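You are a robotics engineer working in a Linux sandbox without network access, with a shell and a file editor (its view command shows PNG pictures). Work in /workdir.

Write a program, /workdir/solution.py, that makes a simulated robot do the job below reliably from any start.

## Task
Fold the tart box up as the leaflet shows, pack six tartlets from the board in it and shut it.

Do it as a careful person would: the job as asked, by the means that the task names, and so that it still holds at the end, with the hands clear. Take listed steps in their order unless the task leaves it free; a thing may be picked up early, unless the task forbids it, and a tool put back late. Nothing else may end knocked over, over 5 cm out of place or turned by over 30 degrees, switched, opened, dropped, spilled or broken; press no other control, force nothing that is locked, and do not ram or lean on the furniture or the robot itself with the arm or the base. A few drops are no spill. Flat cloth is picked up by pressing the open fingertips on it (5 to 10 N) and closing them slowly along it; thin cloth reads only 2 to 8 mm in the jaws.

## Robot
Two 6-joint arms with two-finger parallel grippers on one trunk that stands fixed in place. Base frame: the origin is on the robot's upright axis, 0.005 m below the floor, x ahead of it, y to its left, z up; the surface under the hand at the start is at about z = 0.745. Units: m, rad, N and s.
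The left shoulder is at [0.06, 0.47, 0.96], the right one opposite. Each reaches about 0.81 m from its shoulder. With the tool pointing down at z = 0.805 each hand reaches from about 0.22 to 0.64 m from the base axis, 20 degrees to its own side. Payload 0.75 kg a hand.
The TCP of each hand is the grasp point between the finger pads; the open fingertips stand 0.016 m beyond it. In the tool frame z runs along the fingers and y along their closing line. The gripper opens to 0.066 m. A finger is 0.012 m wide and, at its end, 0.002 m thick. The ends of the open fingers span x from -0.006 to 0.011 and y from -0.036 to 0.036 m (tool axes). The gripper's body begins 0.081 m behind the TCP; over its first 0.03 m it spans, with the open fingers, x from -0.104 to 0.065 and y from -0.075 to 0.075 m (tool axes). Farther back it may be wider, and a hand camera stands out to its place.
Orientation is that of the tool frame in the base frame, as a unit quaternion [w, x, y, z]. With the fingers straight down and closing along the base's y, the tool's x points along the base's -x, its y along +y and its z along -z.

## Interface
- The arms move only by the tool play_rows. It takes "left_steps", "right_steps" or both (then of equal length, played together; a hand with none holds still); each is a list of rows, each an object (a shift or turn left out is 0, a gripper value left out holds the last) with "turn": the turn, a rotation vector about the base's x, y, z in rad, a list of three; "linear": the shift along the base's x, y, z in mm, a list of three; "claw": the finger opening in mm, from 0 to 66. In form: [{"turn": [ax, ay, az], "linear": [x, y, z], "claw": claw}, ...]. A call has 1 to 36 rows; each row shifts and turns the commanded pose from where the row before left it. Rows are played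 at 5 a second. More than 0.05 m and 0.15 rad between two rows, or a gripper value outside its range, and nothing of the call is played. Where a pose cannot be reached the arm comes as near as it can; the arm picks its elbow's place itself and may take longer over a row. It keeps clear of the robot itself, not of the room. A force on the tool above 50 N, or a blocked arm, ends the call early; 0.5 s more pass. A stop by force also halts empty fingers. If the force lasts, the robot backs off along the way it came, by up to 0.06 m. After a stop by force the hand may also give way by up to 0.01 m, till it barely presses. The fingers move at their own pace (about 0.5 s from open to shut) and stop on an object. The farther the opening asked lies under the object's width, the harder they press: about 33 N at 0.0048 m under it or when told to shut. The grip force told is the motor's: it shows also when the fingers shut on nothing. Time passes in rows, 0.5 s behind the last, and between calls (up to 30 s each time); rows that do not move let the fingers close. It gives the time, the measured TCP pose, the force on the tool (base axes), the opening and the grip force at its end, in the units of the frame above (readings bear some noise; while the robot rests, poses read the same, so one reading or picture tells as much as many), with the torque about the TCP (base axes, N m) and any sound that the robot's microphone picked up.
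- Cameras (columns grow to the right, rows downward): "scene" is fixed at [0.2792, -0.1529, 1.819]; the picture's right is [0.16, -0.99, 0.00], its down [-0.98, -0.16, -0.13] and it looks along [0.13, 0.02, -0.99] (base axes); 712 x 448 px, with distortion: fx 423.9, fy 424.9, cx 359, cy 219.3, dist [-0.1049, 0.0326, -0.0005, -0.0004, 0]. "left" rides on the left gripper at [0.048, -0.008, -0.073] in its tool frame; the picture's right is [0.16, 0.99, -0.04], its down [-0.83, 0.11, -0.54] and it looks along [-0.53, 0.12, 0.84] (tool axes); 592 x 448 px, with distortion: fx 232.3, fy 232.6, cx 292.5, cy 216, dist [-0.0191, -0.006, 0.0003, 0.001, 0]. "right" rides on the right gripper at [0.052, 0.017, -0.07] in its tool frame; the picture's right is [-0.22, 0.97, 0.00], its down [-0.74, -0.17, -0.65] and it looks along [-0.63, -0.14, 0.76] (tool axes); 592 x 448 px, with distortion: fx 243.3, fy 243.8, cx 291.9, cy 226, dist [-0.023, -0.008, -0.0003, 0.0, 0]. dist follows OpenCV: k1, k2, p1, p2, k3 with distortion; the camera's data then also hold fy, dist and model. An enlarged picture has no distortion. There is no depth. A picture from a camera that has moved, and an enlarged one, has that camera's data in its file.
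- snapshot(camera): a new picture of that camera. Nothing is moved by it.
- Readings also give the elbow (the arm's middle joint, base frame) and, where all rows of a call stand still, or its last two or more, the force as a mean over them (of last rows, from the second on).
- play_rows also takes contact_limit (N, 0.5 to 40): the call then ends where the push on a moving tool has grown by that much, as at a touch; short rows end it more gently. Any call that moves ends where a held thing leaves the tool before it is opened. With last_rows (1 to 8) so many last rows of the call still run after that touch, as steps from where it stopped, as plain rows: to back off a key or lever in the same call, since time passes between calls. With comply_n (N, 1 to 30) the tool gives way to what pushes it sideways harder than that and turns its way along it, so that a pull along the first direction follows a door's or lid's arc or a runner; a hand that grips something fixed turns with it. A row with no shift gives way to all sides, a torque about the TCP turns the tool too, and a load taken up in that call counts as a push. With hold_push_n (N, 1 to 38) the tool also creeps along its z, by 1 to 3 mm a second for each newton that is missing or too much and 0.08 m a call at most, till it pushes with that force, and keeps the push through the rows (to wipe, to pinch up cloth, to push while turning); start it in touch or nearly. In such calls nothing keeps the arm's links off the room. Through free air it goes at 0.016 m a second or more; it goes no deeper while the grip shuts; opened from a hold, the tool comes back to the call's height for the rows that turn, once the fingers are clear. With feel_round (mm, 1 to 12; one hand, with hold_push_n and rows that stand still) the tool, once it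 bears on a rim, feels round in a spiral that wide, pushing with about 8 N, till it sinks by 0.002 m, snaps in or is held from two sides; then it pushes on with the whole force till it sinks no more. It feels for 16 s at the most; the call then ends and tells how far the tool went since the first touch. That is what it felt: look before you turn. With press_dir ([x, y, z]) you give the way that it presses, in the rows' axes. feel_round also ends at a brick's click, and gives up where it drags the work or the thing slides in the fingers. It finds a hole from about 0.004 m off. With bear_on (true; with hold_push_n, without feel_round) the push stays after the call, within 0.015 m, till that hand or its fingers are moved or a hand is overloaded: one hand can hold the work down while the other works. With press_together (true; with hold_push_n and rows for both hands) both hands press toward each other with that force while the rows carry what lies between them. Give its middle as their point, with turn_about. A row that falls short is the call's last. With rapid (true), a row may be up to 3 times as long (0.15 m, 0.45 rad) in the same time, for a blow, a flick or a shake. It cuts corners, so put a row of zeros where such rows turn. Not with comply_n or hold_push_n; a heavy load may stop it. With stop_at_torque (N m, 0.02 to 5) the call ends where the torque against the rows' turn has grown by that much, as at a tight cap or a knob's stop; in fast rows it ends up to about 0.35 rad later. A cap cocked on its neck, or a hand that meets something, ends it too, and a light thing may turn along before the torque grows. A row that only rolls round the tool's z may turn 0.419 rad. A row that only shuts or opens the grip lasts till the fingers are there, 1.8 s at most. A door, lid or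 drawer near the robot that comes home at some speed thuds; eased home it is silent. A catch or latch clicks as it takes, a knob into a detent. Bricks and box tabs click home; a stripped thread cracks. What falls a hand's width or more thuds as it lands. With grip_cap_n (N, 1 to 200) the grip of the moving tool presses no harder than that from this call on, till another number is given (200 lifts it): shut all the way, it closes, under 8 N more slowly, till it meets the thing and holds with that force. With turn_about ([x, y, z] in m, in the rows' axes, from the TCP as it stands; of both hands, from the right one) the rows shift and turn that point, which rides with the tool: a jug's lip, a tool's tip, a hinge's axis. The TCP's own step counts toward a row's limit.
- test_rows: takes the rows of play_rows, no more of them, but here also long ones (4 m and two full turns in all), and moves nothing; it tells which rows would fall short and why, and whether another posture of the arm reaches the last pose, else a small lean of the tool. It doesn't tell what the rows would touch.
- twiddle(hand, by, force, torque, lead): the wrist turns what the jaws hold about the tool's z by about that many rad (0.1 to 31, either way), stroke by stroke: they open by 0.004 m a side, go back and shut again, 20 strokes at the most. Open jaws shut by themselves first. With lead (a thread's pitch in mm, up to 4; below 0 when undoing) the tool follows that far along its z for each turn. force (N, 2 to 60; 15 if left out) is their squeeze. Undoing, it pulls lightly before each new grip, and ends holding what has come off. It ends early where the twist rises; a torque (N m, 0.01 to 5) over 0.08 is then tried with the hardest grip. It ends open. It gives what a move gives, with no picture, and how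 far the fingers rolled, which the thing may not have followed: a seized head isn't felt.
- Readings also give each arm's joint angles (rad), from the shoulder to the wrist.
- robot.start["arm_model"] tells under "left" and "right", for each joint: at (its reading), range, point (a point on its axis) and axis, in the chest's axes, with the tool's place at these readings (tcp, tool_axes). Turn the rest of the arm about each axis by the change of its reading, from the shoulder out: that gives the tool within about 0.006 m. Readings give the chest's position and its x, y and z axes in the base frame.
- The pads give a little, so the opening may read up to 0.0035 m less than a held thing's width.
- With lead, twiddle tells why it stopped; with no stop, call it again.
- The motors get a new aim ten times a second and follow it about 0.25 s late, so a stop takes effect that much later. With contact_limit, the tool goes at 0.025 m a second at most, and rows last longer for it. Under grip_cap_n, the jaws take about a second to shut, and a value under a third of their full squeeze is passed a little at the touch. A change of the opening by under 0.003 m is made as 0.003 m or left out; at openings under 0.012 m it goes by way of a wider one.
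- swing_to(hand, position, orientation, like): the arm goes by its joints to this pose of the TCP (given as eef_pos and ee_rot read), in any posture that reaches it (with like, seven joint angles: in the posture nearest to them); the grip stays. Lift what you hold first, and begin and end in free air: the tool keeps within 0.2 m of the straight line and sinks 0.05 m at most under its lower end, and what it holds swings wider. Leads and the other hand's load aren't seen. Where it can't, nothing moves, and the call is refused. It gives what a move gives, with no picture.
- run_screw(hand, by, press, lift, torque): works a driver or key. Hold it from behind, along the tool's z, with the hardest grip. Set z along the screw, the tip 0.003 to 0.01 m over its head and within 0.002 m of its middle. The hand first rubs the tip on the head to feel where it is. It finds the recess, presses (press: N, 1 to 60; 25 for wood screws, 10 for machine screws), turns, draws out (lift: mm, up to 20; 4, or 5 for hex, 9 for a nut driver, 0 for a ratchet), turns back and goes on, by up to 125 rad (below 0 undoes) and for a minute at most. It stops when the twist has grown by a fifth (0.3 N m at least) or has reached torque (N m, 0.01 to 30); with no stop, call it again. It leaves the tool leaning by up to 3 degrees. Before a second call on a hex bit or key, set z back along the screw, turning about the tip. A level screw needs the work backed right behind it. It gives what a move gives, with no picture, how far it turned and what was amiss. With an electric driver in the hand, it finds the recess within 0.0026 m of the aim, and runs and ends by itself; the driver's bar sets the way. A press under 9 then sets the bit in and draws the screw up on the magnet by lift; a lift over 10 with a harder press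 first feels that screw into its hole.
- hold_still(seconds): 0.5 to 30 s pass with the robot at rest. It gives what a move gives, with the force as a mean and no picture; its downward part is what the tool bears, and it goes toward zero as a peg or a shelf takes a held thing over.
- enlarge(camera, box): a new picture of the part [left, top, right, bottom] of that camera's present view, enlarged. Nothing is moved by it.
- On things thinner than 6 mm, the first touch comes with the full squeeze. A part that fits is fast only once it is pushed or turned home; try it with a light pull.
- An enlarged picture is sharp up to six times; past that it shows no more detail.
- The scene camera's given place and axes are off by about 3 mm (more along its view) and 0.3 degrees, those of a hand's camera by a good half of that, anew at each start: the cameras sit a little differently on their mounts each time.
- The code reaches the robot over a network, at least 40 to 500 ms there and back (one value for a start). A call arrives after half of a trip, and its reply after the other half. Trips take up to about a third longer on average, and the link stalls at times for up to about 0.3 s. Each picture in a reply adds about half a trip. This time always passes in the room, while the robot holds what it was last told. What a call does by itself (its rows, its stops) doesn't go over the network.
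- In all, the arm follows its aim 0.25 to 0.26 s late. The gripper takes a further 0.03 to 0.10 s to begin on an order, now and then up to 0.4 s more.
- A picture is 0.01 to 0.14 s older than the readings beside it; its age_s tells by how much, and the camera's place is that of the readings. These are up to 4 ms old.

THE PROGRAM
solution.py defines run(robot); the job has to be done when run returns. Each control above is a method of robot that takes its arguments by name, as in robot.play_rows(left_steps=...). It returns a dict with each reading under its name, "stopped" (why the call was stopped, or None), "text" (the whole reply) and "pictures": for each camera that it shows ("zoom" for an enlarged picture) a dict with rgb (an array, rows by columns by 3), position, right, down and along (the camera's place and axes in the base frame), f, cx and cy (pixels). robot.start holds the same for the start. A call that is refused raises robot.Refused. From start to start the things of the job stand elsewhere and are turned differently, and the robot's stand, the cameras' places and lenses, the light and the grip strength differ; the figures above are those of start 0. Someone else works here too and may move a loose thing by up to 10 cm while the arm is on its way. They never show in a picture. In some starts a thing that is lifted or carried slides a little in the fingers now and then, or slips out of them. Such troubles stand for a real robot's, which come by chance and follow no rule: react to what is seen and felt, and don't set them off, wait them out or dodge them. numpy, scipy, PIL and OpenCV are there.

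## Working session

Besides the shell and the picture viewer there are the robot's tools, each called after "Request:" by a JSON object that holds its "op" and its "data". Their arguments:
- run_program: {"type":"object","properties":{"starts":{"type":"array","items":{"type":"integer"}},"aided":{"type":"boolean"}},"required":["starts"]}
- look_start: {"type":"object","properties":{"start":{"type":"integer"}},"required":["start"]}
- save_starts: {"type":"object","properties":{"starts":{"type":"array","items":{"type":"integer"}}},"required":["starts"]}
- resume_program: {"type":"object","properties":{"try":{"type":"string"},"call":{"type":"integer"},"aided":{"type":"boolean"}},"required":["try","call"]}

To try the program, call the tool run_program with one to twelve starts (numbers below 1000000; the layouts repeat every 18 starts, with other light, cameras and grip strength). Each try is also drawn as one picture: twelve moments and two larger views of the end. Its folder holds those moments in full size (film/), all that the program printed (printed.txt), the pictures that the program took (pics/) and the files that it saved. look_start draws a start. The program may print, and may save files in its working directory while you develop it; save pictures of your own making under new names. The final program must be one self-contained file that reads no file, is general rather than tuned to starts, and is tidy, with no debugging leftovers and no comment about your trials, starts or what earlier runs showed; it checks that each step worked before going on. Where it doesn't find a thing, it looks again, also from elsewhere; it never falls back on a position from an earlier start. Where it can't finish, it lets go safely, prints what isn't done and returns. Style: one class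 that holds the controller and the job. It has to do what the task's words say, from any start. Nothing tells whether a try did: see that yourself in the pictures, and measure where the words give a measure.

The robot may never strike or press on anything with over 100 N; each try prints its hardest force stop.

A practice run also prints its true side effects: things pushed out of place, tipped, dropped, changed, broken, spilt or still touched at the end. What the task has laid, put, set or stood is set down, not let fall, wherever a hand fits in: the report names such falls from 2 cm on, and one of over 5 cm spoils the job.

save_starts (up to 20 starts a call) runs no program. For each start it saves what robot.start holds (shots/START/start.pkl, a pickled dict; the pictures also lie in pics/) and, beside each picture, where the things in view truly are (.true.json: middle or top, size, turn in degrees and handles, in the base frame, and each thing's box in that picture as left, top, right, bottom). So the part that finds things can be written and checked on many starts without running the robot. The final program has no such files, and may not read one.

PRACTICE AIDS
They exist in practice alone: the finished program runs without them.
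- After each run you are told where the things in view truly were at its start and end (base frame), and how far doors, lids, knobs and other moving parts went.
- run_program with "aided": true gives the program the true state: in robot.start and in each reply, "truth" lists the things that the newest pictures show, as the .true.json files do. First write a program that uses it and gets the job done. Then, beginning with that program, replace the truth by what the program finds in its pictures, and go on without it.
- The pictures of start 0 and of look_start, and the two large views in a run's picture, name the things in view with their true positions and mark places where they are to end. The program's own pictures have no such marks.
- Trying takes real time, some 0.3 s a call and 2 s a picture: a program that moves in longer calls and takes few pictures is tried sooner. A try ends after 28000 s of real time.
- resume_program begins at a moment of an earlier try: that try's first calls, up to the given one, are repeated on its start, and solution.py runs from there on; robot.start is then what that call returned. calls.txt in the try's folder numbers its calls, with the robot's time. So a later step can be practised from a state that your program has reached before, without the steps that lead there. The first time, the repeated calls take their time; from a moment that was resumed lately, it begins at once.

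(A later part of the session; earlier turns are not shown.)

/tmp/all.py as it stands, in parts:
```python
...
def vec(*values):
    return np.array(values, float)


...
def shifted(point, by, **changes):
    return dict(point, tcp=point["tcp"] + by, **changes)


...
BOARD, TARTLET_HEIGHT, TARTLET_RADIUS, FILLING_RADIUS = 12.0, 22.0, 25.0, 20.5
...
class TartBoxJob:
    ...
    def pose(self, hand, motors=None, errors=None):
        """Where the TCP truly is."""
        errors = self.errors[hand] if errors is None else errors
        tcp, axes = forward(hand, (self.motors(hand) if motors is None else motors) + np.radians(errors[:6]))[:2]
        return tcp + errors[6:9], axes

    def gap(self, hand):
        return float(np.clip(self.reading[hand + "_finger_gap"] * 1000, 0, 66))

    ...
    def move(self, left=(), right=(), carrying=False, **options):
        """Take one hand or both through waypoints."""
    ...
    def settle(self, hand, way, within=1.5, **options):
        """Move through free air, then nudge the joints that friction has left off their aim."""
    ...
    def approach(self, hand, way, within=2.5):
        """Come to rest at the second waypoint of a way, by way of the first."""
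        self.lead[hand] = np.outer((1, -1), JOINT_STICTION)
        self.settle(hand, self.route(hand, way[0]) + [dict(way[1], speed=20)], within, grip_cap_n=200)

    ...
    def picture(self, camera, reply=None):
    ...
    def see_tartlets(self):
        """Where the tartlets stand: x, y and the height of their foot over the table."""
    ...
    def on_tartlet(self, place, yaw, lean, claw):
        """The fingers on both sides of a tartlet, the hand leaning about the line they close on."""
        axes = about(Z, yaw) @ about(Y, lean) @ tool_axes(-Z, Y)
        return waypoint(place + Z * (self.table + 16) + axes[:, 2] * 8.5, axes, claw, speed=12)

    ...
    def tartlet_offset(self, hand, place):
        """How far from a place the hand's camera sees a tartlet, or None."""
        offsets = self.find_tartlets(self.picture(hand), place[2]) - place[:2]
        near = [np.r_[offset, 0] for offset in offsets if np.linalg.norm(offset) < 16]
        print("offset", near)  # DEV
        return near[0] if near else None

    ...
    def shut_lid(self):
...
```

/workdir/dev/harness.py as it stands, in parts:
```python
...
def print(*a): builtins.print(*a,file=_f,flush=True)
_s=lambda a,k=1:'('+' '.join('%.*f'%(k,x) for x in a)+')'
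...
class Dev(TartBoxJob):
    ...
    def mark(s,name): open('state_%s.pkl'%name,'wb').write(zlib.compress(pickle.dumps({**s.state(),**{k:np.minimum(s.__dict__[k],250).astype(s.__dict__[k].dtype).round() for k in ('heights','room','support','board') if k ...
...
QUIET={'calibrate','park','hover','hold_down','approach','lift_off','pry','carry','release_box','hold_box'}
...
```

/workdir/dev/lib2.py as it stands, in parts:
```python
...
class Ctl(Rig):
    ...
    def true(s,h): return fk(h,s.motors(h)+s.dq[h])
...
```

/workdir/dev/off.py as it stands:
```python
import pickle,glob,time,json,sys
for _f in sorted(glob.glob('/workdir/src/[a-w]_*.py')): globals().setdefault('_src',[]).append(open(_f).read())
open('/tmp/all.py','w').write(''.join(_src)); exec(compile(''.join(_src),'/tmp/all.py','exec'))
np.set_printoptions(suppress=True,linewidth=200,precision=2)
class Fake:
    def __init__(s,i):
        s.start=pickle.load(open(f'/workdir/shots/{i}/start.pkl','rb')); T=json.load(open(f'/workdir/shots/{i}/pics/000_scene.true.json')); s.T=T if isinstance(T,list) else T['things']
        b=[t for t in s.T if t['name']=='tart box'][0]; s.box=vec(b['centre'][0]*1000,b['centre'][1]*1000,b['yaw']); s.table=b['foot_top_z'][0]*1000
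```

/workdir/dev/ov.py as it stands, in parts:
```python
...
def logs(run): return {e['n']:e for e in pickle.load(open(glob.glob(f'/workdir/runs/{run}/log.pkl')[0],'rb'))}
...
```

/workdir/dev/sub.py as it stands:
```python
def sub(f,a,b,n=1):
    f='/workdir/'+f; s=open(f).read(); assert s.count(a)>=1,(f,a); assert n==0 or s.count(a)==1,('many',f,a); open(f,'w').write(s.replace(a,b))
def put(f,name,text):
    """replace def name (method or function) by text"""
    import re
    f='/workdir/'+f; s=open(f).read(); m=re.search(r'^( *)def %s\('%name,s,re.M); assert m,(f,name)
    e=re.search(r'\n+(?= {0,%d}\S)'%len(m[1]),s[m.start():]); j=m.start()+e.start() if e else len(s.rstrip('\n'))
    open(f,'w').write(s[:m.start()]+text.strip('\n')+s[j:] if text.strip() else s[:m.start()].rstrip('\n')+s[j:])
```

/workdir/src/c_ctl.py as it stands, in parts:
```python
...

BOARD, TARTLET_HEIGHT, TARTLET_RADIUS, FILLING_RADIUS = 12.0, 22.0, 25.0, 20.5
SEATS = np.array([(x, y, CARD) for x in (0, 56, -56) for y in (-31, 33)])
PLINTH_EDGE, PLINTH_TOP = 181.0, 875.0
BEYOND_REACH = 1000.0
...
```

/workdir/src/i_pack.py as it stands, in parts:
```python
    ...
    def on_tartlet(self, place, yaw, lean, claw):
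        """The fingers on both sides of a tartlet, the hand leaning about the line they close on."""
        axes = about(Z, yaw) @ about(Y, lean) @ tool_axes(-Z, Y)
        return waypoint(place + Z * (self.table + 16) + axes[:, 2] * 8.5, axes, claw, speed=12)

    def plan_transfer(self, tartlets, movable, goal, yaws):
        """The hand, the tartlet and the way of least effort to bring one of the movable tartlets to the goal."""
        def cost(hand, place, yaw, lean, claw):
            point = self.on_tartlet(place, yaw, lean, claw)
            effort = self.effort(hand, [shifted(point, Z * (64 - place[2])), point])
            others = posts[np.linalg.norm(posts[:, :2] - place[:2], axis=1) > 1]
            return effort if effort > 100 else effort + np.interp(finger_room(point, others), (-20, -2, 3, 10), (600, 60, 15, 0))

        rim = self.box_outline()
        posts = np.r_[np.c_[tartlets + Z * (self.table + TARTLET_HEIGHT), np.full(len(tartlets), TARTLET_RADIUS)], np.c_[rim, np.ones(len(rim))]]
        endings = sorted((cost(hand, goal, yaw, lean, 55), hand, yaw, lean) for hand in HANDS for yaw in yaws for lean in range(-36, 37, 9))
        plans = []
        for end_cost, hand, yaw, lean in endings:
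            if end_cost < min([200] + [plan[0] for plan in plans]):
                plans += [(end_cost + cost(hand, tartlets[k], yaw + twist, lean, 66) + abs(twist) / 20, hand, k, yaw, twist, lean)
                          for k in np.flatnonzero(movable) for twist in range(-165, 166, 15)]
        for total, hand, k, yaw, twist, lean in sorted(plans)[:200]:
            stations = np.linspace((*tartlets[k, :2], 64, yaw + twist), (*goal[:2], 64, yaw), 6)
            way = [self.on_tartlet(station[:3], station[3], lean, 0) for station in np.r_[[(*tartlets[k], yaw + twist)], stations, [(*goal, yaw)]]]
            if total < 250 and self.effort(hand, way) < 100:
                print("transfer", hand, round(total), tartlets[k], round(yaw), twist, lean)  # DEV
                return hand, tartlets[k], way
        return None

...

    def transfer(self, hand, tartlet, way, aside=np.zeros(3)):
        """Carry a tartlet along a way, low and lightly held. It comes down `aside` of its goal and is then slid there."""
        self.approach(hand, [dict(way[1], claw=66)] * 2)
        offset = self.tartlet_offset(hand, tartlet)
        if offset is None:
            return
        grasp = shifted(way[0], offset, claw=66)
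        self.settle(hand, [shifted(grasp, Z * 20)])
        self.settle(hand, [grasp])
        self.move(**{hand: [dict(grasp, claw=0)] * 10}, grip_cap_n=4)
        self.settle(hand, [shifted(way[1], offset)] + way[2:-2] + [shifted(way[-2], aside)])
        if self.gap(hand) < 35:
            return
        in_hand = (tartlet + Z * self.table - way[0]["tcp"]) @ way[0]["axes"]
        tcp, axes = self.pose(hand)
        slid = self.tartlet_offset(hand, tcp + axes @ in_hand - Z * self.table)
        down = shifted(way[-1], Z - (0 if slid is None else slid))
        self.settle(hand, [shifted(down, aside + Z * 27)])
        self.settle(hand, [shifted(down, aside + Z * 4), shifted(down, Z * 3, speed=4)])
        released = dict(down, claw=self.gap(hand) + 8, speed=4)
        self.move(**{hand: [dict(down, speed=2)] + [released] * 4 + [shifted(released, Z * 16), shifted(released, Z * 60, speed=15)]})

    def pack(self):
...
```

```bash
cd /workdir && cat dev/harness.py dev/x1.py dev/x2.py mk.sh o.sh dev/sub.py dev/ov.py
```

```text
import zlib, pickle, builtins, traceback, time
np.set_printoptions(suppress=True, linewidth=200, precision=1)
_f=open('out.txt','w')
def print(*a): builtins.print(*a,file=_f,flush=True)
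_s=lambda a,k=1:'('+' '.join('%.*f'%(k,x) for x in a)+')'
_n=lambda n:''.join(w[0] for w in n.split())
class Dev(TartBoxJob):
    def __init__(s,robot):
        super().__init__(robot); s.n=0; s.T={}; s.log=[]; s.tips={h:0 for h in HANDS}; s.shown={}; s.t0=None; s.quiet=False; s.looking=None; s.take(robot.start)
    def take(s,r):
        for t in r.get('truth',[]):
            if t['name']!='tartlet': s.T[t['name'].replace('tart box ','')]=t
        N={t['name']:t for t in r.get('truth',[])}
        if 'tart box lid' in N and 'tart box' in N and 'tart box back wall' not in N:
            b=N['tart box']; d=(np.array(N['tart box lid']['pivot'])-b['centre'])*1000@about(Z,b['yaw']); s.T['back wall']=dict(now=bearing((d[1]-86.5,d[2]-b['tilt']*1.5))-b['tilt'])
        if 'truth' in r: s.fresh=[t['name'].replace('tart box ','') for t in r['truth']]; s.tarts=[t for t in r['truth'] if t['name']=='tartlet']
    def call(s,c,**k):
        s.n+=1; r=super().call(c,**k); s.take(r)
        if c!='snapshot' and c!='enlarge':
            extra=[l for l in r['text'].split('\n') if not l.startswith(('time','left_','right_','chest','left joints','right joints','stops so far','head pan'))]
            if extra: print('  !!',[e[:200] for e in extra])
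        return r
    def tbox(s):
        b=s.T['tart box']; t=vec(b['centre'][0]*1000,b['centre'][1]*1000,b['yaw'])
        if s.t0 is None: s.t0=s.box-t
        return t+s.t0
    def truth(s):
        if not s.T: return ''
        d=s.tbox()-s.box; now={'box':(_s(np.r_[d[:2]@about(Z,s.box[2])[:2,:2],d[2]],0) if abs(d).max()>1.6 else '0')+('tilt%g'%s.T['tart box']['tilt'] if s.T['tart box']['tilt'] else '')}
        now.update({_n(n):'%.0f'%(round(t['now'])+0.) for n,t in s.T.items() if 'now' in t})
        o=' '.join('%s=%s'%kv for kv in now.items() if s.shown.get(kv[0],'0')!=kv[1]); s.shown=now; return o
    def sync(s,box=True):
        s.angles.update({n:t['now'] for n,t in s.T.items() if n in s.angles})
        if box: s.box=s.tbox()
    def move(s,left=(),right=(),**k):
        import sys; fr=sys._getframe(1); n=s.n
        while fr.f_code.co_name in ('settle','travel','follow'): fr=fr.f_back
        tag=fr.f_code.co_name; K=SPLIT.get(tag)
        if K and (not len(left) or not len(right)):
            for i in range(0,max(len(left),len(right)),K): s.move1(tag,left[i:i+K],right[i:i+K],**k)
        else: s.move1(tag,left,right,**k)
    def move1(s,tag,left,right,**k):
        n=s.n
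        try: super().move(left,right,**k)
        finally:
            for h,w in zip(HANDS,(left,right)):
                if len(w): SERVO.append((s.n,tag,h,s.joints(h,*s.wanted[h]),s.motors(h),s.heading[h].copy(),s.lead[h].copy(),s.push[h],s.reading[h+'_contact_force']))
            o='%d %s:'%(s.n,tag); c,B=s.box_frame()
            for h,w in zip(HANDS,(left,right)):
                if not len(w):
                    if tag in SPLIT and s.push[h].any(): o+=' %sF%s'%(h[0],_s(s.reading[h+'_contact_force']@B,0))
                    continue
                p,R=s.pose(h); g=s.gap(h); sd=np.sign(w[-1]['tip'][1]); tp=lambda k:_s((p+R@vec(3,k*(g/2+1),16)-c)@B)
                o+=' %s%s%s F%s g%.1f/%.0f'%(h[0].upper(),tp(sd),tp(-sd) if sd else '',_s(s.reading[h+'_contact_force']@B,0),g,s.reading[h+'_grip_force'])+(' z%s y%s'%(_s(R[:,2]@B,2),_s(R[:,1]@B,2)) if tag in SPLIT else '')
            if s.n>n and not s.quiet and tag not in QUIET: print(o,s.truth())
    def picture(s,camera,reply=None):
        p=super().picture(camera,reply)
        if reply is not s.robot.start: s.log.append(dict(n=s.n,pic={k:v for k,v in p.items() if k not in('smooth','rgb')},png=cv2.imencode('.png',p['rgb'])[1],state=s.state(),look=s.looking,motors={h:s.motors(h) for h in HANDS},gaps={h:s.gap(h) for h in HANDS}))
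        return p
    def state(s): return pickle.loads(pickle.dumps({k:v for k,v in s.__dict__.items() if k not in('overview','robot','log','reading','heights','room','support','board')}))
    def close_up(s,*a):
        p=super().close_up(*a)
        if s.looking and AIDED: s.sync(False)
        return p
    def look(s,*a,**k):
        b=s.box.copy(); an=dict(s.angles); s.looking=(s.n,a,k)
        if AIDED: s.sync(False)
        try: r=super().look(*a,**k)
        finally: s.looking=None
        d=s.box-b
        print('%d look'%s.n,_s(np.r_[d[:2]@about(Z,b[2])[:2,:2],d[2]],0),' '.join('%s~%.0f'%(_n(n),s.angles[n]) for n in dict(a[0] if a else ())),'%d/%d'%(r[1].sum(),r[2].sum()),s.truth())
        if AIDED:
            s.sync(False); d=s.tbox()-s.box
            if abs(d).max()>4: s.sync()
        return r
    def mark(s,name): open('state_%s.pkl'%name,'wb').write(zlib.compress(pickle.dumps({**s.state(),**{k:np.minimum(s.__dict__[k],250).astype(s.__dict__[k].dtype).round() for k in ('heights','room','support','board') if k in s.__dict__},'stage':name}))); print('== mark',name,s.n,'t=%.0f'%s.reading['time'])
SERVO=[]; SPLIT={}
QUIET={'calibrate','park','hover','hold_down','approach','lift_off','pry','carry','release_box','hold_box'}
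STATE=None; AIDED=True
def run(robot):
    g=Dev(robot)
    if STATE: g.__dict__.update(pickle.loads(zlib.decompress(STATE))); g.take(robot.start); g.overview=g.picture('scene')
    try: exp(g)
    except Trouble as e: print('TROUBLE',e,[f.name for f in traceback.extract_tb(e.__traceback__)])
    except Exception: print(traceback.format_exc()[-700:])
    finally: g.mark('end'); pickle.dump(g.log,open('log.pkl','wb')); pickle.dump(SERVO,open('servo.pkl','wb'))
def survey(g):
    for h in HANDS: g.wake(h)
    g.park(*HANDS); g.map_table(g.find_blank()); g.tbox()
    g.close_up(np.c_[GRID[g.board>0],np.full(g.board.sum(),g.table)],20)
    g.calibrate('left',8); g.park('left'); g.calibrate('right',6); g.park('right'); g.look()
STAGES=[('cal',survey),('sides',Dev.fold_sides),('front',Dev.fold_front),('back',Dev.fold_back)]
def exp(g):
    names=[n for n,_ in STAGES]
    for n,f in STAGES[names.index(g.stage)+1 if STATE else 0:]: f(g); g.mark(n)
def exp(g):
    QUIET.add('transfer'); SPLIT.update(shut_lid=2)
    g.pack(); g.mark('packed'); g.shut_lid()
#!/bin/bash
# usage: mk.sh exp.py [run-number mark]   (dev build; with run+mark embeds the saved state for resume_program)
cd /workdir; cat src/[a-w]_*.py dev/harness.py $1 > solution.py
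if [ -n "$2" ]; then python3 - <<P >> solution.py
import zlib,glob,pickle,sys
d=sorted(glob.glob('runs/$2*'))[0]; b=open(d+'/state_$3.pkl','rb').read(); print('STATE=%r'%b); print(d,pickle.loads(zlib.decompress(b))['n'],file=sys.stderr)
P
fi
python3 -m py_compile solution.py
#!/bin/bash
# o.sh run [tail-lines]
for d in /workdir/runs/$1*; do echo "# $d"; sed 's/ z([^)]*) y([^)]*)//; s/; the commanded pose is now the measured one//' $d/out.txt | tail -n ${2:-200} | cut -c1-${3:-190}; done
def sub(f,a,b,n=1):
    f='/workdir/'+f; s=open(f).read(); assert s.count(a)>=1,(f,a); assert n==0 or s.count(a)==1,('many',f,a); open(f,'w').write(s.replace(a,b))
def put(f,name,text):
    """replace def name (method or function) by text"""
    import re
    f='/workdir/'+f; s=open(f).read(); m=re.search(r'^( *)def %s\('%name,s,re.M); assert m,(f,name)
    e=re.search(r'\n+(?= {0,%d}\S)'%len(m[1]),s[m.start():]); j=m.start()+e.start() if e else len(s.rstrip('\n'))
    open(f,'w').write(s[:m.start()]+text.strip('\n')+s[j:] if text.strip() else s[:m.start()].rstrip('\n')+s[j:])
exec(open('/workdir/dev/off.py').read())
def pic(e):
    p=dict(e['pic']); p['rgb']=cv2.imdecode(e['png'],1); p['smooth']=cv2.GaussianBlur(p['rgb'].astype(np.float32),(0,0),.7); return p
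def job(e,start=0):
    j=TartBoxJob(Fake(start%18)); j.__dict__.update(pickle.loads(pickle.dumps(e['state']))); return j,pic(e)
def draw(j,p,k=1):
    o=cv2.resize(p['rgb'],None,fx=k,fy=k,interpolation=cv2.INTER_CUBIC); eye,ax=j.seen_from_box(j.camera(p)); m=match_outline(p,eye,ax,j.angles,5)
    if m:
        P=project(p,(place_points(panel_frames(j.angles),m['panel'],m['flat'])-eye)@ax)
        for u,v in zip(P,m['pixel']): cv2.circle(o,tuple(np.round((v+.5)*k-.5).astype(int).tolist()),1,(0,0,255),-1); cv2.circle(o,tuple(np.round((u+.5)*k-.5).astype(int).tolist()),1,(255,0,0),-1)
    return o
def logs(run): return {e['n']:e for e in pickle.load(open(glob.glob(f'/workdir/runs/{run}/log.pkl')[0],'rb'))}
def sheet(tiles,cols,k=1,out='/tmp/m.png'):
    h=max(t.shape[0] for t in tiles); w=max(t.shape[1] for t in tiles); im=np.zeros((-(-len(tiles)//cols)*h,cols*w,3),np.uint8)
    for i,t in enumerate(tiles): im[i//cols*h:i//cols*h+t.shape[0],i%cols*w:i%cols*w+t.shape[1]]=t
    cv2.imwrite(out,cv2.resize(im[...,::-1],None,fx=k,fy=k,interpolation=cv2.INTER_AREA if k<1 else cv2.INTER_CUBIC))
```

```bash
cd /workdir && cat src/f_flap.py src/h_back.py; python3 -c "
import json
t=json.load(open('shots/1/pics/000_scene.true.json'))
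print([x for x in (t if isinstance(t,list) else t['things']) if x['name'] in('tartlet',)][:1])" ; ./o.sh 088 30
```

```text
    # ---- Folding a flap with one hand: one finger holds the card down inside the crease, the other works the flap

    def rolled(self, flap, roll):
        """The way the fingers point and close when the hand is rolled over a crease."""
        out = flap["out"]
        along = (out * sin(roll) - Z * cos(roll)) * cos(flap["skew"]) + np.cross(out, Z) * sin(flap["skew"])
        return along, flap["sense"] * (out * cos(roll) + Z * sin(roll))

    def straddle(self, flap, inside, height, roll, gap, claw=None, press=0.0, pull=0.0, **more):
        """The holding fingertip `inside` the crease, with the hand rolled so that the other finger rises."""
        return self.at(flap["crease"] - flap["out"] * inside + Z * height, *self.rolled(flap, roll), gap if claw is None else claw,
                       finger=-flap["sense"], gap=gap, push=-press * Z - pull * flap["out"], **more)

    def flaps(self, name):
        """The places along a flap's crease, and the turns of the hand, at which it can be worked."""
        _, out, crease, corners = PANELS[name]
        corners, lengthwise = np.c_[corners, np.zeros(len(corners))], abs(np.cross(out, Z))
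        edge = corners[corners @ out > (corners @ out).max() - 1] @ lengthwise
        return [dict(name=name, out=out, length=(corners @ out).max() - crease, sense=sense, skew=skew, aside=abs(aside),
                     crease=out * crease + lengthwise * (edge.mean() + aside * np.ptp(edge)))
                for aside in (0, 0.27, -0.27) for sense in (1, -1) for skew in (0, 12, -12, 24, -24)]

    def flap(self, name):
        """The handiest way for the left hand to straddle a flap's crease."""
        def effort(flap):
            way = [self.straddle(flap, 63.5 - flap["length"] + roll / 4, CARD, roll, 66 - roll, press=30, pull=4) for roll in range(0, 43, 7)]
            return min(self.effort("left", way), self.effort("left", way[:-1]) + 100) + 30 * flap["aside"]

        return min((dict(flap, effort=effort(flap)) for flap in self.flaps(name)), key=lambda flap: flap["effort"])

    def hover(self, flap):
        below = self.straddle(flap, 16, 0, 0, 66)
        ahead = unit((below["tcp"] - SHOULDER["left"]) * (1, 1, 0))
        for lean in (0, 10, 20, 30):
            along = ahead * sin(lean) - Z * cos(lean)
            point = waypoint(below["tcp"] - along * 150, tool_axes(along, below["axes"][:, 1]), 66, speed=0)
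            if self.can_reach("left", point):
                break
        self.travel("left", point)

    def hold_down(self, flap, inside, roll, press):
        self.approach("left", [self.straddle(flap, inside, height, roll, 66) for height in (75, 10)])
        self.move([self.straddle(flap, inside, CARD, roll, 66, press=press * k / 3, pull=k, speed=5) for k in range(4)])
        tcp, axes = self.pose("left")
        self.errors["left"][8] -= 0.6 * np.clip((tcp + axes @ vec(3, -34 * flap["sense"], 16))[2] - self.table - CARD, -4, 4)

    def easing(self, flap, inside, roll, press):
        """The way to let a flap spring back slowly."""
        return [self.straddle(flap, inside, CARD, roll, gap, press=press) for gap in np.r_[np.arange(self.gap("left") + 4, 64, 6), 66]]

    def lift_off(self, flap, inside, roll):
        self.move([self.straddle(flap, inside, CARD, roll, 66, press=12), self.straddle(flap, inside, 8, roll, 66),
                   self.straddle(flap, inside, 12, 0, 66), self.straddle(flap, min(inside, 25), 60, 0, 66)])

    def pry(self, flap, squeeze=17, pull=7, dip=2.3, press=30):
        """Pinch the flap's edge and roll the hand, so that friction lifts it; then again, with a deeper hold each time."""
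        length, name = flap["length"], flap["name"]
        inside = 63.5 - length * cos(self.angles[name]) - 2 * sin(self.angles[name])

        def roll_and_gap(angle, depth):
            edge = vec(inside + length * cos(angle), length * sin(angle) - 2.7)
            gap = np.sqrt(max(edge @ edge - depth ** 2, 1))
            return bearing(edge) - bearing((gap, depth)), gap - 1

        self.hold_down(flap, inside, -dip, press)
        for _ in range(4):
            depth = max(length * sin(self.angles[name]) - 0.7, 0)
            steps = [(*roll_and_gap(angle, depth), angle) for angle in np.arange(self.angles[name], 115, 4)]
            gap = steps[0][1]
            self.move([self.straddle(flap, inside, CARD, -dip, gap, gap - 12, press, pull - 1)] * 6, grip_cap_n=squeeze if depth < 6 else 12)
            steps = [(roll, gap, angle) for roll, gap, angle in steps[1:]
                     if roll < 33 + min(depth, 8) and (roll < 15 or self.can_reach("left", self.straddle(flap, inside, CARD, roll, gap), 0.02))]
            self.move([self.straddle(flap, inside, CARD, roll, gap, max(gap - 12, 0), press + 4, pull + 1) for roll, gap, _ in steps])
            roll, gap, angle = steps[-1]
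            held = self.reading["left_grip_force"] > 4
            self.move(self.easing(flap, inside, roll, press) + [self.straddle(flap, inside, CARD, 0, 66, press=press)] * held)
            if not held:
                break
            self.angles[name], roll = rest_angle(angle - 4), 0
            if self.angles[name] > 45:
                break
        self.lift_off(flap, inside, roll)

    def bend(self, flap, end, press=28):
        """Close the fingers on a flap that is off the table, roll the hand on over it, and let it come back slowly."""
        length, angle = flap["length"], self.angles[flap["name"]]
        inside = min(60 - length * cos(angle), 45)
        steps = [(0, 66, angle)]
        for a in np.arange(angle, end, 0.5):
            face = np.linspace(0, length, 100)[:, None] * vec(cos(a), sin(a)) + vec(inside + 1.6 * sin(a), -2 - 1.6 * cos(a))
            if a < 138:
                roll = np.clip((a - 65) * 0.75, 0, 42)
                touched = np.argmax(face @ vec(cos(roll), sin(roll)) * (face @ vec(-sin(roll), cos(roll)) >= 0))
            else:
                roll = bearing(face[touched])
            gap = min(face[touched] @ vec(cos(roll), sin(roll)) - 1, steps[-1][1])
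            if steps[-1][1] - gap >= 3 or abs(roll - steps[-1][0]) > 4 or a >= end - 0.5:
                steps.append((roll, gap, a))
        steps = [step for step in steps if not step[0] or self.can_reach("left", self.straddle(flap, inside, CARD, *step[:2]), 0.02)]
        end = steps[-1][2]
        self.hold_down(flap, inside, 0, press)
        self.move([self.straddle(flap, inside, CARD, roll, gap, None, press, np.interp(a, (30, 120, 150), (2, 5, 0))) for roll, gap, a in steps],
                  grip_cap_n=200)
        rest = self.angles[flap["name"]] = rest_angle(end)
        back = [step for step in steps[::-1] if step[2] > rest - 15]
        self.move([self.straddle(flap, inside, CARD, roll, gap, None, press) for roll, gap, _ in back])
        self.move(self.easing(flap, inside, back[-1][0], press))
        self.lift_off(flap, inside, back[-1][0])

    def on_wall(self, flap, angle, up, box=None, **more):
        """The fingertips shut on a standing flap, `up` from its crease."""
        out, roll = flap["out"], np.clip(angle - 90, 0, 50)
        return self.at(flap["crease"] + Z * CARD / 2 + (out * cos(angle) + Z * sin(angle)) * up, *self.rolled(flap, roll), 0, box, **more)

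    def crease(self, name, end=152, press=24):
        """Take a standing side by its top and press it over."""
        angle, rest = self.angles[name], rest_angle(end - 16)
        angles = np.r_[np.arange(angle, end, 5), end, np.arange(end, rest, -4)]
        self.follow("left", self.best_ways(left=[
            pinching([self.on_wall(flap, a, 35, push=-Z * np.interp(a, (85, 100, 145), (0, 5, press))) for a in angles], 44)
            for flap in self.flaps(name) if not flap["aside"]]))
        self.angles[name] = rest
        self.park("left")
        self.look({name: 10})

    def carry(self, *stage):
        """Slide the box by one of its sides to where the next stage is best done."""
        def sliding(flap):
            angle = self.angles[flap["name"]]
            return pinching([self.on_wall(flap, a, 26, box) for a, box in ((angle, self.box), *((90, box) for box in boxes), (angle, goal))], 48)

        goal = self.work_place(stage)
        if goal is self.box:
            return
        print("goal", stage, goal, self.clearance(goal[None]))  # DEV
        boxes = self.slide_way(goal)
        self.follow("left", self.best_ways(left=[sliding(flap) for name in SIDE_WALLS if self.angles[name] > 40 for flap in self.flaps(name)]))
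        self.box = goal
        self.park("left")
        self.look()

    def raise_flap(self, name):
        for _ in range(4):
            flap = self.flap(name)
            self.hover(flap)
            self.look({name: 15}, ["left"])
            if self.angles[name] > 42:
                return
            self.pry(flap)
        raise Trouble(f"the {name} won't come up")

    # ---- The back and the lid

    def astride(self, name, angles, place, along, sense):
        """The fingertips shut on a panel. The place and the way they point are given as on the flat blank."""
        axes, shift = panel_frames(angles)[name]
        return self.at(axes @ vec(*place, CARD / 2) + shift, axes @ along, axes[:, 2] * sense, 0)

    def hold_box(self):
        """The right hand takes the near side by its front end, with its bulk turned away from the lid."""
        grips = [self.astride("left side", {"left side": 89}, (-129.5, -53), X * cos(lean) + Y * sin(lean), sense)
                 for sense in (1, -1) for lean in (35, 40)]
        way = self.best_ways(right=[taking(grip, 30) + [dict(grip, push=-Z * 12)] for grip in grips if grip["axes"][2, 0] > 0])
        self.follow("right", [dict(way[1], tcp=way[1]["tcp"] + Z * 45)] + way[1:])
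        return way[-1]

    def release_box(self, grip):
        away = self.box_frame()[1] @ vec(0, -16, 22)
        self.move(right=[backed(grip, 0, claw) for claw in (0, 30, 30)] + [dict(backed(grip, 0, 30), tcp=grip["tcp"] + away * k) for k in (1, (4, 4, 1))])

    def fold_back_ears(self):
        """One finger pushes each ear round and squeezes it against its side, which the other finger backs."""
        def squeezing(sign, sense, lean):
            steps = [(-18, 38, 32), (-18, 38, 32), (8, 36, 18), (22, 27, 16), (30, 12, 16), (33, -5, 16), (31, -18, 14), (25, -27, 10),
                     (17, -32, 6), (11, -34, 4), (7, -35, 3), (7, -35, 3)]
            steps += steps[:3:-1] + [(30, 12, 16)]
            return [self.at(vec(sign * (96.5 - inside), 83.3 + behind, 28 if 0 < k < len(steps) - 1 else 75), Y * -sin(lean) - Z * cos(lean),
                            X * sense, inside + outside - 2, finger=-sign * sense, speed=9) for k, (inside, behind, outside) in enumerate(steps)]

        grip = self.hold_box()
        self.look()
        for sign, side in SIDES.items():
            self.follow("left", self.best_ways(left=[squeezing(sign, sense, lean) for sense in (1, -1) for lean in (0, 12)]))
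            self.angles[side + " back ear"] = 90
        self.release_box(grip)
        self.park(*HANDS)
        self.look({side + " back ear": 10 for side in SIDES.values()})

    def fold_wing(self, name):
        self.carry(name)
        self.raise_flap(name)
        self.bend(self.flap(name), 174)

    def raise_back_wall(self):
        """The right hand tips the box; the left gets a finger under the lid and swings it up, which creases the back wall."""
        def sweep(sense, lean, aside):
            steps = [(262, 80), (246, 10), (196, 12)] + [(194 * cos(a), 194 * sin(a)) for a in (*range(12, 93, 10), 96, *range(90, 29, -10))]
            return [self.at(vec(0, 86.5 + s, z), about(Z, aside) @ vec(0, -sin(lean), -cos(lean)), Y * sense, 64, finger=sense, speed=12)
                    for s, z in steps + [(205, 70), (245, 90)]]

        self.carry("back")
        grip = self.hold_box()
        self.look()
        way = self.best_ways(left=[sweep(sense, lean, aside) for sense in (1, -1) for lean in (40, 45) for aside in (0, 15, 30)])
        self.move(right=[self.tipped(grip, -Y * 88, 5)])
        self.follow("left", way[:3])
        self.move(right=[backed(grip, 0, 0), grip])
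        self.move(way[3:])
        self.angles["back wall"] = 28
        self.release_box(grip)
        self.park(*HANDS)
        self.look({"back wall": 8})

    def fold_back(self):
        self.carry("back")
        self.fold_back_ears()
        self.mark("be")  # DEV
        for side in ("right", "left"):
            self.fold_wing(side + " lid wing")
        self.raise_flap("lid flap")
        self.mark("flat")  # DEV
        self.raise_back_wall()
[{'name': 'tartlet', 'centre': [0.488, -0.198, 0.763], 'size': [0.05, 0.05, 0.022], 'yaw': -54.0, 'tilt': 0, 'foot_top_z': [0.752, 0.774], 'box': [451, 220, 471, 240]}]
# /workdir/runs/088_start1
tarts [] 5
transfer right 18 [ 491.  -203.7   12. ] 1 0 0
offset [array([0.3, 2.4, 0. ])]
offset []
345 look (2 3 -0)  380/46 
tarts [] 4
transfer right 20 [ 312.8 -258.5   12. ] 1 45 0
offset [array([0.3, 0.6, 0. ])]
offset []
364 look (4 -0 1)  375/52 box=(2 2 -0)
tarts [] 3
transfer right 18 [ 317.8 -190.1   12. ] 1 0 0
offset [array([0.2, 1.5, 0. ])]
offset []
  !! ['heard: thud']
386 look (0 -3 0)  376/50 box=(2 2 0)
tarts [] 2
transfer right 20 [ 395.7 -267.9   12. ] 1 60 0
offset [array([0.1, 0.7, 0. ])]
offset []
  !! ['heard: thud']
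408 look (2 -1 0)  375/50 
tarts [[73.0, -27.0]] 2
transfer right 18 [ 384.5 -207.3   12. ] 2 0 0
offset [array([-0.2,  1.8,  0. ])]
offset []
436 look (2 -0 0)  370/55 box=(2 2 -0)
tarts [] 0
TROUBLE a tartlet is out of reach ['run', 'exp', 'pack']
== mark end 437 t=969
```

```bash
cd /workdir && cat > dev/x2.py <<'E'
def exp(g):
    QUIET.update({'transfer','exp','approach'})
    def tt(tag,p):
        g.picture('right')
        t=min(g.tarts,key=lambda t:np.hypot(t['centre'][0]*1000-p[0],t['centre'][1]*1000-p[1])) if g.tarts else None
        tcp,ax=g.pose('right')
        print('  ',tag,'tip z %.1f'%((tcp+ax@vec(3,0,16))[2]-g.table-BOARD),'g%.1f/%.1f'%(g.gap('right'),g.reading['right_grip_force']), t and (_s((np.array(t['centre'])*1000+np.r_[g.t0[:2],0]-tcp)@ax),t['tilt'],t['foot_top_z']))
    T=g.see_tartlets(); T=T[np.argsort(T[:,0])]; print(T,g.table,g.t0)
    for p,(dz,dx,cap) in zip(T,[(0,0,4),(-5,0,4),(7,0,4),(0,3,4),(0,0,6),(-5,-3,4)]):
        w=g.on_tartlet(p,0,0,66); up=shifted(w,Z*52)
        g.approach('right',[up]*2); off=g.tartlet_offset('right',p)
        if off is None: continue
        w=shifted(w,off+Z*dz+w['axes'][:,0]*dx); print(dz,dx,cap)
        g.settle('right',[shifted(w,Z*20)]); g.settle('right',[w]); tt('down',p)
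        g.move(right=[dict(w,claw=0)]*10,grip_cap_n=cap); tt('shut',p)
        g.settle('right',[shifted(w,Z*20,claw=0,speed=5)]); tt('up',p)
        g.settle('right',[shifted(w,Z*50,claw=0),shifted(w,Z*50+X*60,claw=0),shifted(w,Z*50,claw=0)]); tt('moved',p)
        g.settle('right',[shifted(w,Z*5,claw=0),shifted(w,Z,claw=0,speed=2)]); tt('set',p)
        g.move(right=[w]*4+[up]); tt('left',p)
E
./mk.sh dev/x2.py 087_start1 near
```

```text
runs/087_start1 300
```

Request:
{"op": "resume_program", "data": {"try": "087_start1", "call": 300, "aided": true}}

```text
start 1: the program ran to its end; ended at 915 s after 136 calls; force stops 0; side effects: tartlet broken; picture: runs/089_start1/film.png
truly, at the start (base frame, m): tart box middle [0.391, 0.235, 0.742], turned 10.0 degrees; tartlet middle [0.488, -0.198, 0.763], turned -54.0 degrees; tart box inside top [0.391, 0.237, 0.743], turned 10.0 degrees; tartlet middle [0.394, -0.262, 0.763], turned 91.0 degrees; tartlet middle [0.463, -0.292, 0.763], turned -55.0 degrees; tartlet middle [0.383, -0.202, 0.763], turned 24.0 degrees; tartlet middle [0.312, -0.253, 0.763], turned -78.0 degrees; tartlet middle [0.317, -0.185, 0.763], turned 72.0 degrees; tart box inner wall middle [0.419, 0.074, 0.742], turned to 0.0 degrees (shut 90.0, open 0.0); tart box wall top middle [0.415, 0.1, 0.742], turned to -0.0 degrees (shut 90.0, open 0.0); tart box left front ear middle [0.292, 0.104, 0.742], turned to -0.0 degrees (shut 90.0, open 0.0); tart box front wall middle [0.41, 0.126, 0.742], turned to -0.0 degrees (shut 90.0, open 0.0); tart box left side middle [0.273, 0.215, 0.742], turned to 0.0 degrees (shut 90.0, open 0.0); tart box right front ear middle [0.529, 0.145, 0.742], turned to -0.0 degrees (shut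 90.0, open 0.0); board middle [0.388, -0.228, 0.746], turned 83.0 degrees; tart box right side middle [0.51, 0.256, 0.742], turned to 0.0 degrees (shut 90.0, open 0.0)
truly, at the end (base frame, m): tart box middle [0.39, -0.025, 0.742], turned 1.0 degrees; tartlet middle [0.311, -0.254, 0.763], turned -78.0 degrees; tart box inside top [0.39, -0.023, 0.743], turned 1.0 degrees; tartlet middle [0.32, -0.183, 0.763], turned 73.0 degrees; tartlet middle [0.384, -0.197, 0.762], turned 28.0 degrees; tartlet middle [0.394, -0.262, 0.763], turned 91.0 degrees; tartlet middle [0.461, -0.292, 0.763], turned -55.0 degrees; tartlet middle [0.488, -0.197, 0.763], turned -54.0 degrees; board middle [0.388, -0.228, 0.746], turned 83.0 degrees; tart box wall top middle [0.391, -0.108, 0.789], turned to 84.0 degrees (shut 90.0, open 0.0); tart box front wall middle [0.391, -0.111, 0.765], turned to 89.4 degrees (shut 90.0, open 0.0); tart box inner wall middle [0.391, -0.104, 0.766], turned to 95.0 degrees (shut 90.0, open 0.0); tart box right side middle [0.487, -0.023, 0.765], turned to 89.2 degrees (shut 90.0, open 0.0); tart box left front ear middle [0.323, -0.109, 0.766], turned to 89.6 degrees (shut 90.0, open 0.0); tart box right back ear middle [0.459, 0.059, 0.766], turned to 91.3 degrees (shut 90.0, open 0.0); tart box left side middle [0.293, -0.026, 0.765], turned to 89.0 degrees (shut 90.0, open 0.0)
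truly, parts that move: tart box inner wall turns from 90 (shut) to 0 (open) degrees: 0 at the start, 0 to 95 on the way, 95 at the end; tart box wall top turns from 90 (shut) to 0 (open) degrees: -0 at the start, -0 to 84 on the way, 84 at the end; tart box left front ear turns from 90 (shut) to 0 (open) degrees: -0 at the start, -0 to 89.6 on the way, 89.6 at the end; tart box front wall turns from 90 (shut) to 0 (open) degrees: -0 at the start, -0 to 89.4 on the way, 89.4 at the end; tart box left side turns from 90 (shut) to 0 (open) degrees: 0 at the start, 0 to 89 on the way, 89 at the end; tart box right front ear turns from 90 (shut) to 0 (open) degrees: -0 at the start, -0 to -0 on the way, -0 at the end; tart box right side turns from 90 (shut) to 0 (open) degrees: 0 at the start, 0 to 89.2 on the way, 89.2 at the end; tart box left back ear turns from 90 (shut) to 0 (open) degrees: 92.5 at the start, 92.5 to 92.5 on the way, 92.5 at the end
```

```bash
cd /workdir && ./o.sh 089 70; cat runs/089_start1/printed.txt | tail -5; ls runs/089_start1
```

```text
# /workdir/runs/089_start1
303 look (-0 0 0)  372/55 
[[ 312.8 -258.6   12. ]
 [ 317.9 -190.3   12. ]
 [ 384.6 -207.3   12. ]
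 [ 395.6 -267.9   12. ]
 [ 464.7 -298.1   12. ]
 [ 491.1 -203.8   12. ]] 732.9008053308158 [ 3.6 -4.  -0.2]
offset [array([0. , 1.9, 0. ])]
0 0 4
   down tip z 7.0 g65.9/0.1 ('(0.6 0.2 4.9)', 0, [0.752, 0.774])
   shut tip z 6.2 g38.8/3.6 ('(0.5 0.3 4.1)', 0, [0.752, 0.774])
   up tip z 28.0 g38.8/3.2 ('(1.2 -0.2 3.9)', 0, [0.774, 0.796])
   moved tip z 58.5 g40.1/2.0 ('(0.3 0.4 3.4)', 0, [0.805, 0.827])
   set tip z 8.3 g40.1/2.4 ('(0.7 -0.3 4.2)', 0, [0.754, 0.776])
   left tip z 62.2 g65.9/0.0 ('(3.9 -1.3 60.1)', 0, [0.752, 0.774])
offset [array([0.1, 1.4, 0. ])]
-5 0 4
   down tip z 2.2 g65.9/0.2 ('(-0.3 -0.2 0.1)', 0, [0.752, 0.774])
   shut tip z 1.4 g37.2/5.8 ('(-0.2 0.0 -0.7)', 0, [0.752, 0.774])
   up tip z 22.6 g36.7/3.9 ('(0.3 0.1 -0.5)', 0, [0.773, 0.795])
   moved tip z 52.5 g36.7/3.2 ('(0.8 -0.0 -0.6)', 0, [0.803, 0.825])
   set tip z 4.7 g36.7/4.7 ('(-0.1 0.2 -1.4)', 0, [0.756, 0.778])
   left tip z 60.6 g65.5/0.0 ('(-2.9 0.5 58.6)', 0, [0.752, 0.774])
offset [array([-0.4,  1.9,  0. ])]
7 0 4
   down tip z 14.5 g65.5/0.0 ('(0.8 -0.3 12.4)', 0, [0.752, 0.774])
   shut tip z 13.7 g41.2/1.7 ('(0.2 -0.1 11.6)', 0, [0.752, 0.774])
   up tip z 35.6 g41.2/2.2 ('(0.2 0.3 11.5)', 1, [0.774, 0.796])
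   moved tip z 64.6 g41.2/2.6 ('(-0.2 -0.1 11.5)', 0, [0.803, 0.825])
   set tip z 16.5 g41.2/2.3 ('(-0.1 -0.1 11.4)', 1, [0.755, 0.777])
   left tip z 60.4 g65.9/0.0 ('(1.6 -0.5 58.4)', 0, [0.752, 0.774])
offset [array([-0.3,  2.4,  0. ])]
0 3 4
   down tip z 8.5 g65.9/0.1 ('(-2.5 -1.0 6.4)', 0, [0.752, 0.774])
   shut tip z 8.4 g37.4/8.1 ('(-3.4 0.3 6.3)', 0, [0.752, 0.774])
   up tip z 27.9 g36.5/4.0 ('(-3.3 -0.7 6.8)', 0, [0.771, 0.793])
   moved tip z 56.3 g36.5/3.8 ('(-3.2 -0.2 6.2)', 0, [0.8, 0.822])
   set tip z 8.3 g36.5/4.1 ('(-2.7 -0.5 6.2)', 0, [0.752, 0.774])
   left tip z 61.8 g65.9/0.0 ('(4.1 0.6 59.7)', 0, [0.752, 0.774])
offset [array([-0.6,  2.9,  0. ])]
0 0 6
   down tip z 7.0 g65.9/0.0 ('(1.3 -0.9 4.9)', 0, [0.752, 0.774])
   shut tip z 6.4 g38.4/4.5 ('(1.5 -0.0 4.3)', 0, [0.752, 0.774])
   up tip z 27.6 g38.2/4.0 ('(1.3 -1.1 4.5)', 0, [0.773, 0.795])
   moved tip z 57.1 g38.2/4.1 ('(0.6 -0.3 4.0)', 0, [0.803, 0.824])
   set tip z 8.5 g38.2/4.7 ('(1.4 -0.6 4.4)', 0, [0.754, 0.776])
   left tip z 61.8 g65.9/0.1 ('(5.9 2.0 59.7)', 0, [0.752, 0.774])
offset [array([0. , 2.4, 0. ])]
-5 -3 4
   down tip z 3.8 g65.9/0.1 ('(5.5 -0.6 1.7)', 0, [0.752, 0.774])
   shut tip z 4.6 g43.1/1.4 ('(6.0 -0.1 2.5)', 0, [0.752, 0.774])
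   up tip z 22.8 g41.4/1.7 ('(6.5 -0.4 2.7)', 0, [0.77, 0.792])
   moved tip z 53.1 g41.4/1.7 ('(6.5 -1.1 3.0)', 0, [0.8, 0.822])
   set tip z 4.8 g41.4/1.4 ('(5.8 -1.0 2.7)', 0, [0.752, 0.774])
   left tip z 61.4 g65.9/0.2 ('(6.7 -0.7 59.2)', 0, [0.752, 0.774])
== mark end 436 t=915
calls.txt
film
film.png
log.pkl
out.txt
pics
printed.txt
servo.pkl
solution.py
state_end.pkl
```

```bash
cd /workdir && cat > /tmp/a.py <<'E'
exec(open('dev/ov.py').read())
L=logs('088*')
for n,e in list(L.items())[:16]:
    s=e['state']; print(n,e['pic']['camera'],round(e['gaps']['right'],1),[(t['centre'],t['tilt']) for t in s['tarts'] if t['tilt'] or t['centre'][1]>-.15 or t['centre'][2]>.77])
E
python3 /tmp/a.py; sed -n 303,326p runs/088_start1/calls.txt | cut -c1-150; head -5 runs/088_start1/out.txt; grep -h -o '"name": "tartlet"[^}]*"size": [^]]*]' shots/*/pics/000_scene.true.json | grep -o 'size.*' | sort | uniq -c
```

```text
301 scene 65.9 []
302 scene 65.9 []
303 scene 65.9 []
304 scene 65.9 []
306 right 65.9 []
315 right 39.3 [([0.391, -0.057, 0.817], 1)]
320 scene 65.7 [([0.402, -0.037, 0.754], 180)]
321 scene 65.7 [([0.402, -0.037, 0.754], 180)]
322 scene 65.7 [([0.402, -0.037, 0.754], 180)]
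325 right 65.7 [([0.402, -0.037, 0.754], 180)]
334 right 39.9 [([0.402, -0.037, 0.754], 180), ([0.39, -0.057, 0.818], 1)]
344 scene 65.9 [([0.405, -0.034, 0.752], 180), ([0.384, -0.062, 0.763], 31)]
345 scene 65.9 [([0.405, -0.034, 0.752], 180), ([0.384, -0.062, 0.763], 31)]
346 scene 65.9 [([0.405, -0.034, 0.752], 180), ([0.384, -0.062, 0.763], 31)]
348 right 65.9 [([0.405, -0.034, 0.752], 180), ([0.384, -0.062, 0.763], 31)]
355 right 40.5 [([0.405, -0.034, 0.752], 180), ([0.384, -0.062, 0.763], 31), ([0.393, -0.055, 0.816], 0)]
303 756.0 s enlarge
304 756.3 s enlarge
305 760.6 s play_rows
306 760.6 s snapshot
307 762.3 s play_rows
308 763.1 s play_rows
309 764.4 s play_rows
310 768.6 s play_rows
311 775.4 s play_rows
312 776.1 s play_rows
313 776.9 s play_rows
314 777.8 s play_rows
315 777.8 s snapshot
316 779.4 s play_rows
317 780.6 s play_rows
318 784.4 s play_rows
319 788.6 s play_rows
320 788.6 s snapshot
321 788.7 s enlarge
322 788.9 s enlarge
323 793.6 s play_rows
324 794.4 s play_rows
325 794.5 s snapshot
326 796.1 s play_rows
303 look (-0 0 0)  373/53 
tarts [] 6
transfer right 18 [ 464.6 -298.1   12. ] 0 0 0
offset [array([-0.5,  3. ,  0. ])]
offset []
    108 size": [0.05, 0.05, 0.022]
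```

```bash
cd /workdir
python3 - <<'E'
exec(open('dev/sub.py').read())
sub('src/i_pack.py','(self.table + 16) + axes','(self.table + 19) + axes')
sub('src/i_pack.py','yaw, lean, 55)','yaw, lean, 57)')
put('src/i_pack.py','transfer','''
    def transfer(self, hand, tartlet, way, aside=np.zeros(3)):
        """Carry a tartlet along a way, low and lightly held. It comes down `aside` of its goal and is then slid there."""
        self.approach(hand, [dict(way[1], claw=66)] * 2)
        offset = self.tartlet_offset(hand, tartlet)
        if offset is None:
            return
        grasp, down = shifted(way[0], offset), way[-1]
        self.settle(hand, [shifted(grasp, Z * 20, claw=66)])
        self.settle(hand, [dict(grasp, claw=66)])
        self.move(**{hand: [dict(grasp, claw=claw) for claw in (58, 52, 48, 44)] + [grasp] * 4}, grip_cap_n=4)
        try:
            self.settle(hand, [shifted(way[1], offset)] + way[2:-2] + [shifted(way[-2], aside)], carrying=True)
            self.settle(hand, [shifted(down, aside + Z * 28)], carrying=True)
            self.settle(hand, [shifted(down, aside + Z * 5), shifted(down, Z * 4, speed=4)], carrying=True)
        except Trouble:
            return
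        self.move(**{hand: [dict(down, speed=2)] + [dict(down, claw=57)] * 5})
        self.move(**{hand: [shifted(down, Z * 14, claw=57, speed=4), shifted(down, Z * 60, claw=57)]})
''')
sub('src/i_pack.py','station[3], lean, 0)','station[3], lean, TARTLET_GRIP)')
sub('src/c_ctl.py','''FILLING_RADIUS = 12.0, 22.0, 25.0, 20.5
''','''FILLING_RADIUS = 12.0, 22.0, 25.0, 20.5
TARTLET_GRIP = 40.5     # the opening at which the fingers hold a tartlet without denting it
''')
E
cat > dev/x2.py <<'E'
def exp(g):
    QUIET.add('transfer'); SPLIT.update(shut_lid=2)
    g.pack(); g.mark('packed'); g.shut_lid()
E
./mk.sh dev/x2.py 087_start1 near
```

```text
runs/087_start1 300
```

Request:
{"op": "resume_program", "data": {"try": "087_start1", "call": 300, "aided": true}}

```text
start 1: the program ran to its end; ended at 1028 s after 197 calls; force stops 0; side effects: tartlet broken; picture: runs/090_start1/film.png
truly, at the start (base frame, m): tart box middle [0.391, 0.235, 0.742], turned 10.0 degrees; tartlet middle [0.488, -0.198, 0.763], turned -54.0 degrees; tart box inside top [0.391, 0.237, 0.743], turned 10.0 degrees; tartlet middle [0.394, -0.262, 0.763], turned 91.0 degrees; tartlet middle [0.463, -0.292, 0.763], turned -55.0 degrees; tartlet middle [0.383, -0.202, 0.763], turned 24.0 degrees; tartlet middle [0.312, -0.253, 0.763], turned -78.0 degrees; tartlet middle [0.317, -0.185, 0.763], turned 72.0 degrees; tart box inner wall middle [0.419, 0.074, 0.742], turned to 0.0 degrees (shut 90.0, open 0.0); tart box wall top middle [0.415, 0.1, 0.742], turned to -0.0 degrees (shut 90.0, open 0.0); tart box left front ear middle [0.292, 0.104, 0.742], turned to -0.0 degrees (shut 90.0, open 0.0); tart box front wall middle [0.41, 0.126, 0.742], turned to -0.0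 degrees (shut 90.0, open 0.0); tart box left side middle [0.273, 0.215, 0.742], turned to 0.0 degrees (shut 90.0, open 0.0); tart box right front ear middle [0.529, 0.145, 0.742], turned to -0.0 degrees (shut 90.0, open 0.0); board middle [0.388, -0.228, 0.746], turned 83.0 degrees; tart box right side middle [0.51, 0.256, 0.742], turned to 0.0 degrees (shut 90.0, open 0.0)
truly, at the end (base frame, m): tart box middle [0.389, -0.028, 0.742], turned 0.0 degrees; tartlet middle [0.39, -0.061, 0.754], turned -55.0 degrees; tart box inside top [0.389, -0.026, 0.743], turned 0.0 degrees; tartlet middle [0.394, -0.262, 0.763], turned 91.0 degrees; tartlet middle [0.489, -0.196, 0.763], turned -55.0 degrees; tartlet middle [0.383, -0.202, 0.763], turned 24.0 degrees; tartlet middle [0.312, -0.253, 0.763], turned -78.0 degrees; tartlet middle [0.317, -0.185, 0.763], turned 72.0 degrees; board middle [0.388, -0.228, 0.746], turned 83.0 degrees
truly, parts that move: tart box inner wall turns from 90 (shut) to 0 (open) degrees: 0 at the start, 0 to 95 on the way, 95 at the end; tart box wall top turns from 90 (shut) to 0 (open) degrees: -0 at the start, -0 to 84 on the way, 84 at the end; tart box left front ear turns from 90 (shut) to 0 (open) degrees: -0 at the start, -0 to 89.6 on the way, 89.6 at the end; tart box front wall turns from 90 (shut) to 0 (open) degrees: -0 at the start, -0 to 89.4 on the way, 89.4 at the end; tart box left side turns from 90 (shut) to 0 (open) degrees: 0 at the start, 0 to 89 on the way, 89 at the end; tart box right front ear turns from 90 (shut) to 0 (open) degrees: -0 at the start, -0 to -0 on the way, -0 at the end; tart box right side turns from 90 (shut) to 0 (open) degrees: 0 at the start, 0 to 89.2 on the way, 89.2 at the end; tart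 box right back ear turns from 90 (shut) to 0 (open) degrees: 91.3 at the start, 91.3 to 91.3 on the way, 91.3 at the end
```

```bash
cd /workdir && ./o.sh 090 200 | head -40; ./o.sh 090 4
```

```text
# /workdir/runs/090_start1
303 look (-0 0 0)  372/55 
tarts [] 6
transfer right 20 [ 464.7 -298.1   12. ] 0 0 0
offset [array([-0.5,  2.9,  0. ])]
320 look (-0 -3 -0)  369/54 box=0
tarts [] 5
transfer right 20 [ 491.1 -203.8   12. ] 0 0 0
offset [array([0.2, 2.4, 0. ])]
  !! ['stopped in row 2 (right hand): the held thing left the tool']
338 look (0 0 -0)  379/48 
tarts [] 5
transfer right 21 [ 491.9 -202.1   12. ] 0 0 0
offset []
346 look (0 -0 0)  377/48 
tarts [] 5
transfer right 20 [ 491.8 -202.1   12. ] 0 0 0
offset []
353 look (-0 0 -0)  378/49 
tarts [] 5
transfer right 20 [ 491.8 -202.1   12. ] 0 0 0
offset []
360 look (0 -0 -0)  377/49 
tarts [] 5
transfer right 20 [ 491.9 -202.1   12. ] 0 0 0
offset []
367 look (0 0 0)  377/49 
tarts [] 5
transfer right 20 [ 491.9 -202.    12. ] 0 0 0
offset []
373 look (-0 0 -0)  377/49 
tarts [] 5
transfer right 20 [ 491.9 -202.1   12. ] 0 0 0
offset []
379 look (0 0 0)  377/49 
tarts [] 5
transfer right 20 [ 491.9 -202.1   12. ] 0 0 0
offset []
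386 look (-0 -0 -0)  376/50 
tarts [] 5
# /workdir/runs/090_start1
transfer right 20 [ 491.9 -202.1   12. ] 0 0 0
offset []
TROUBLE the tartlets are not all in the box ['run', 'exp', 'pack']
== mark end 497 t=1028
```

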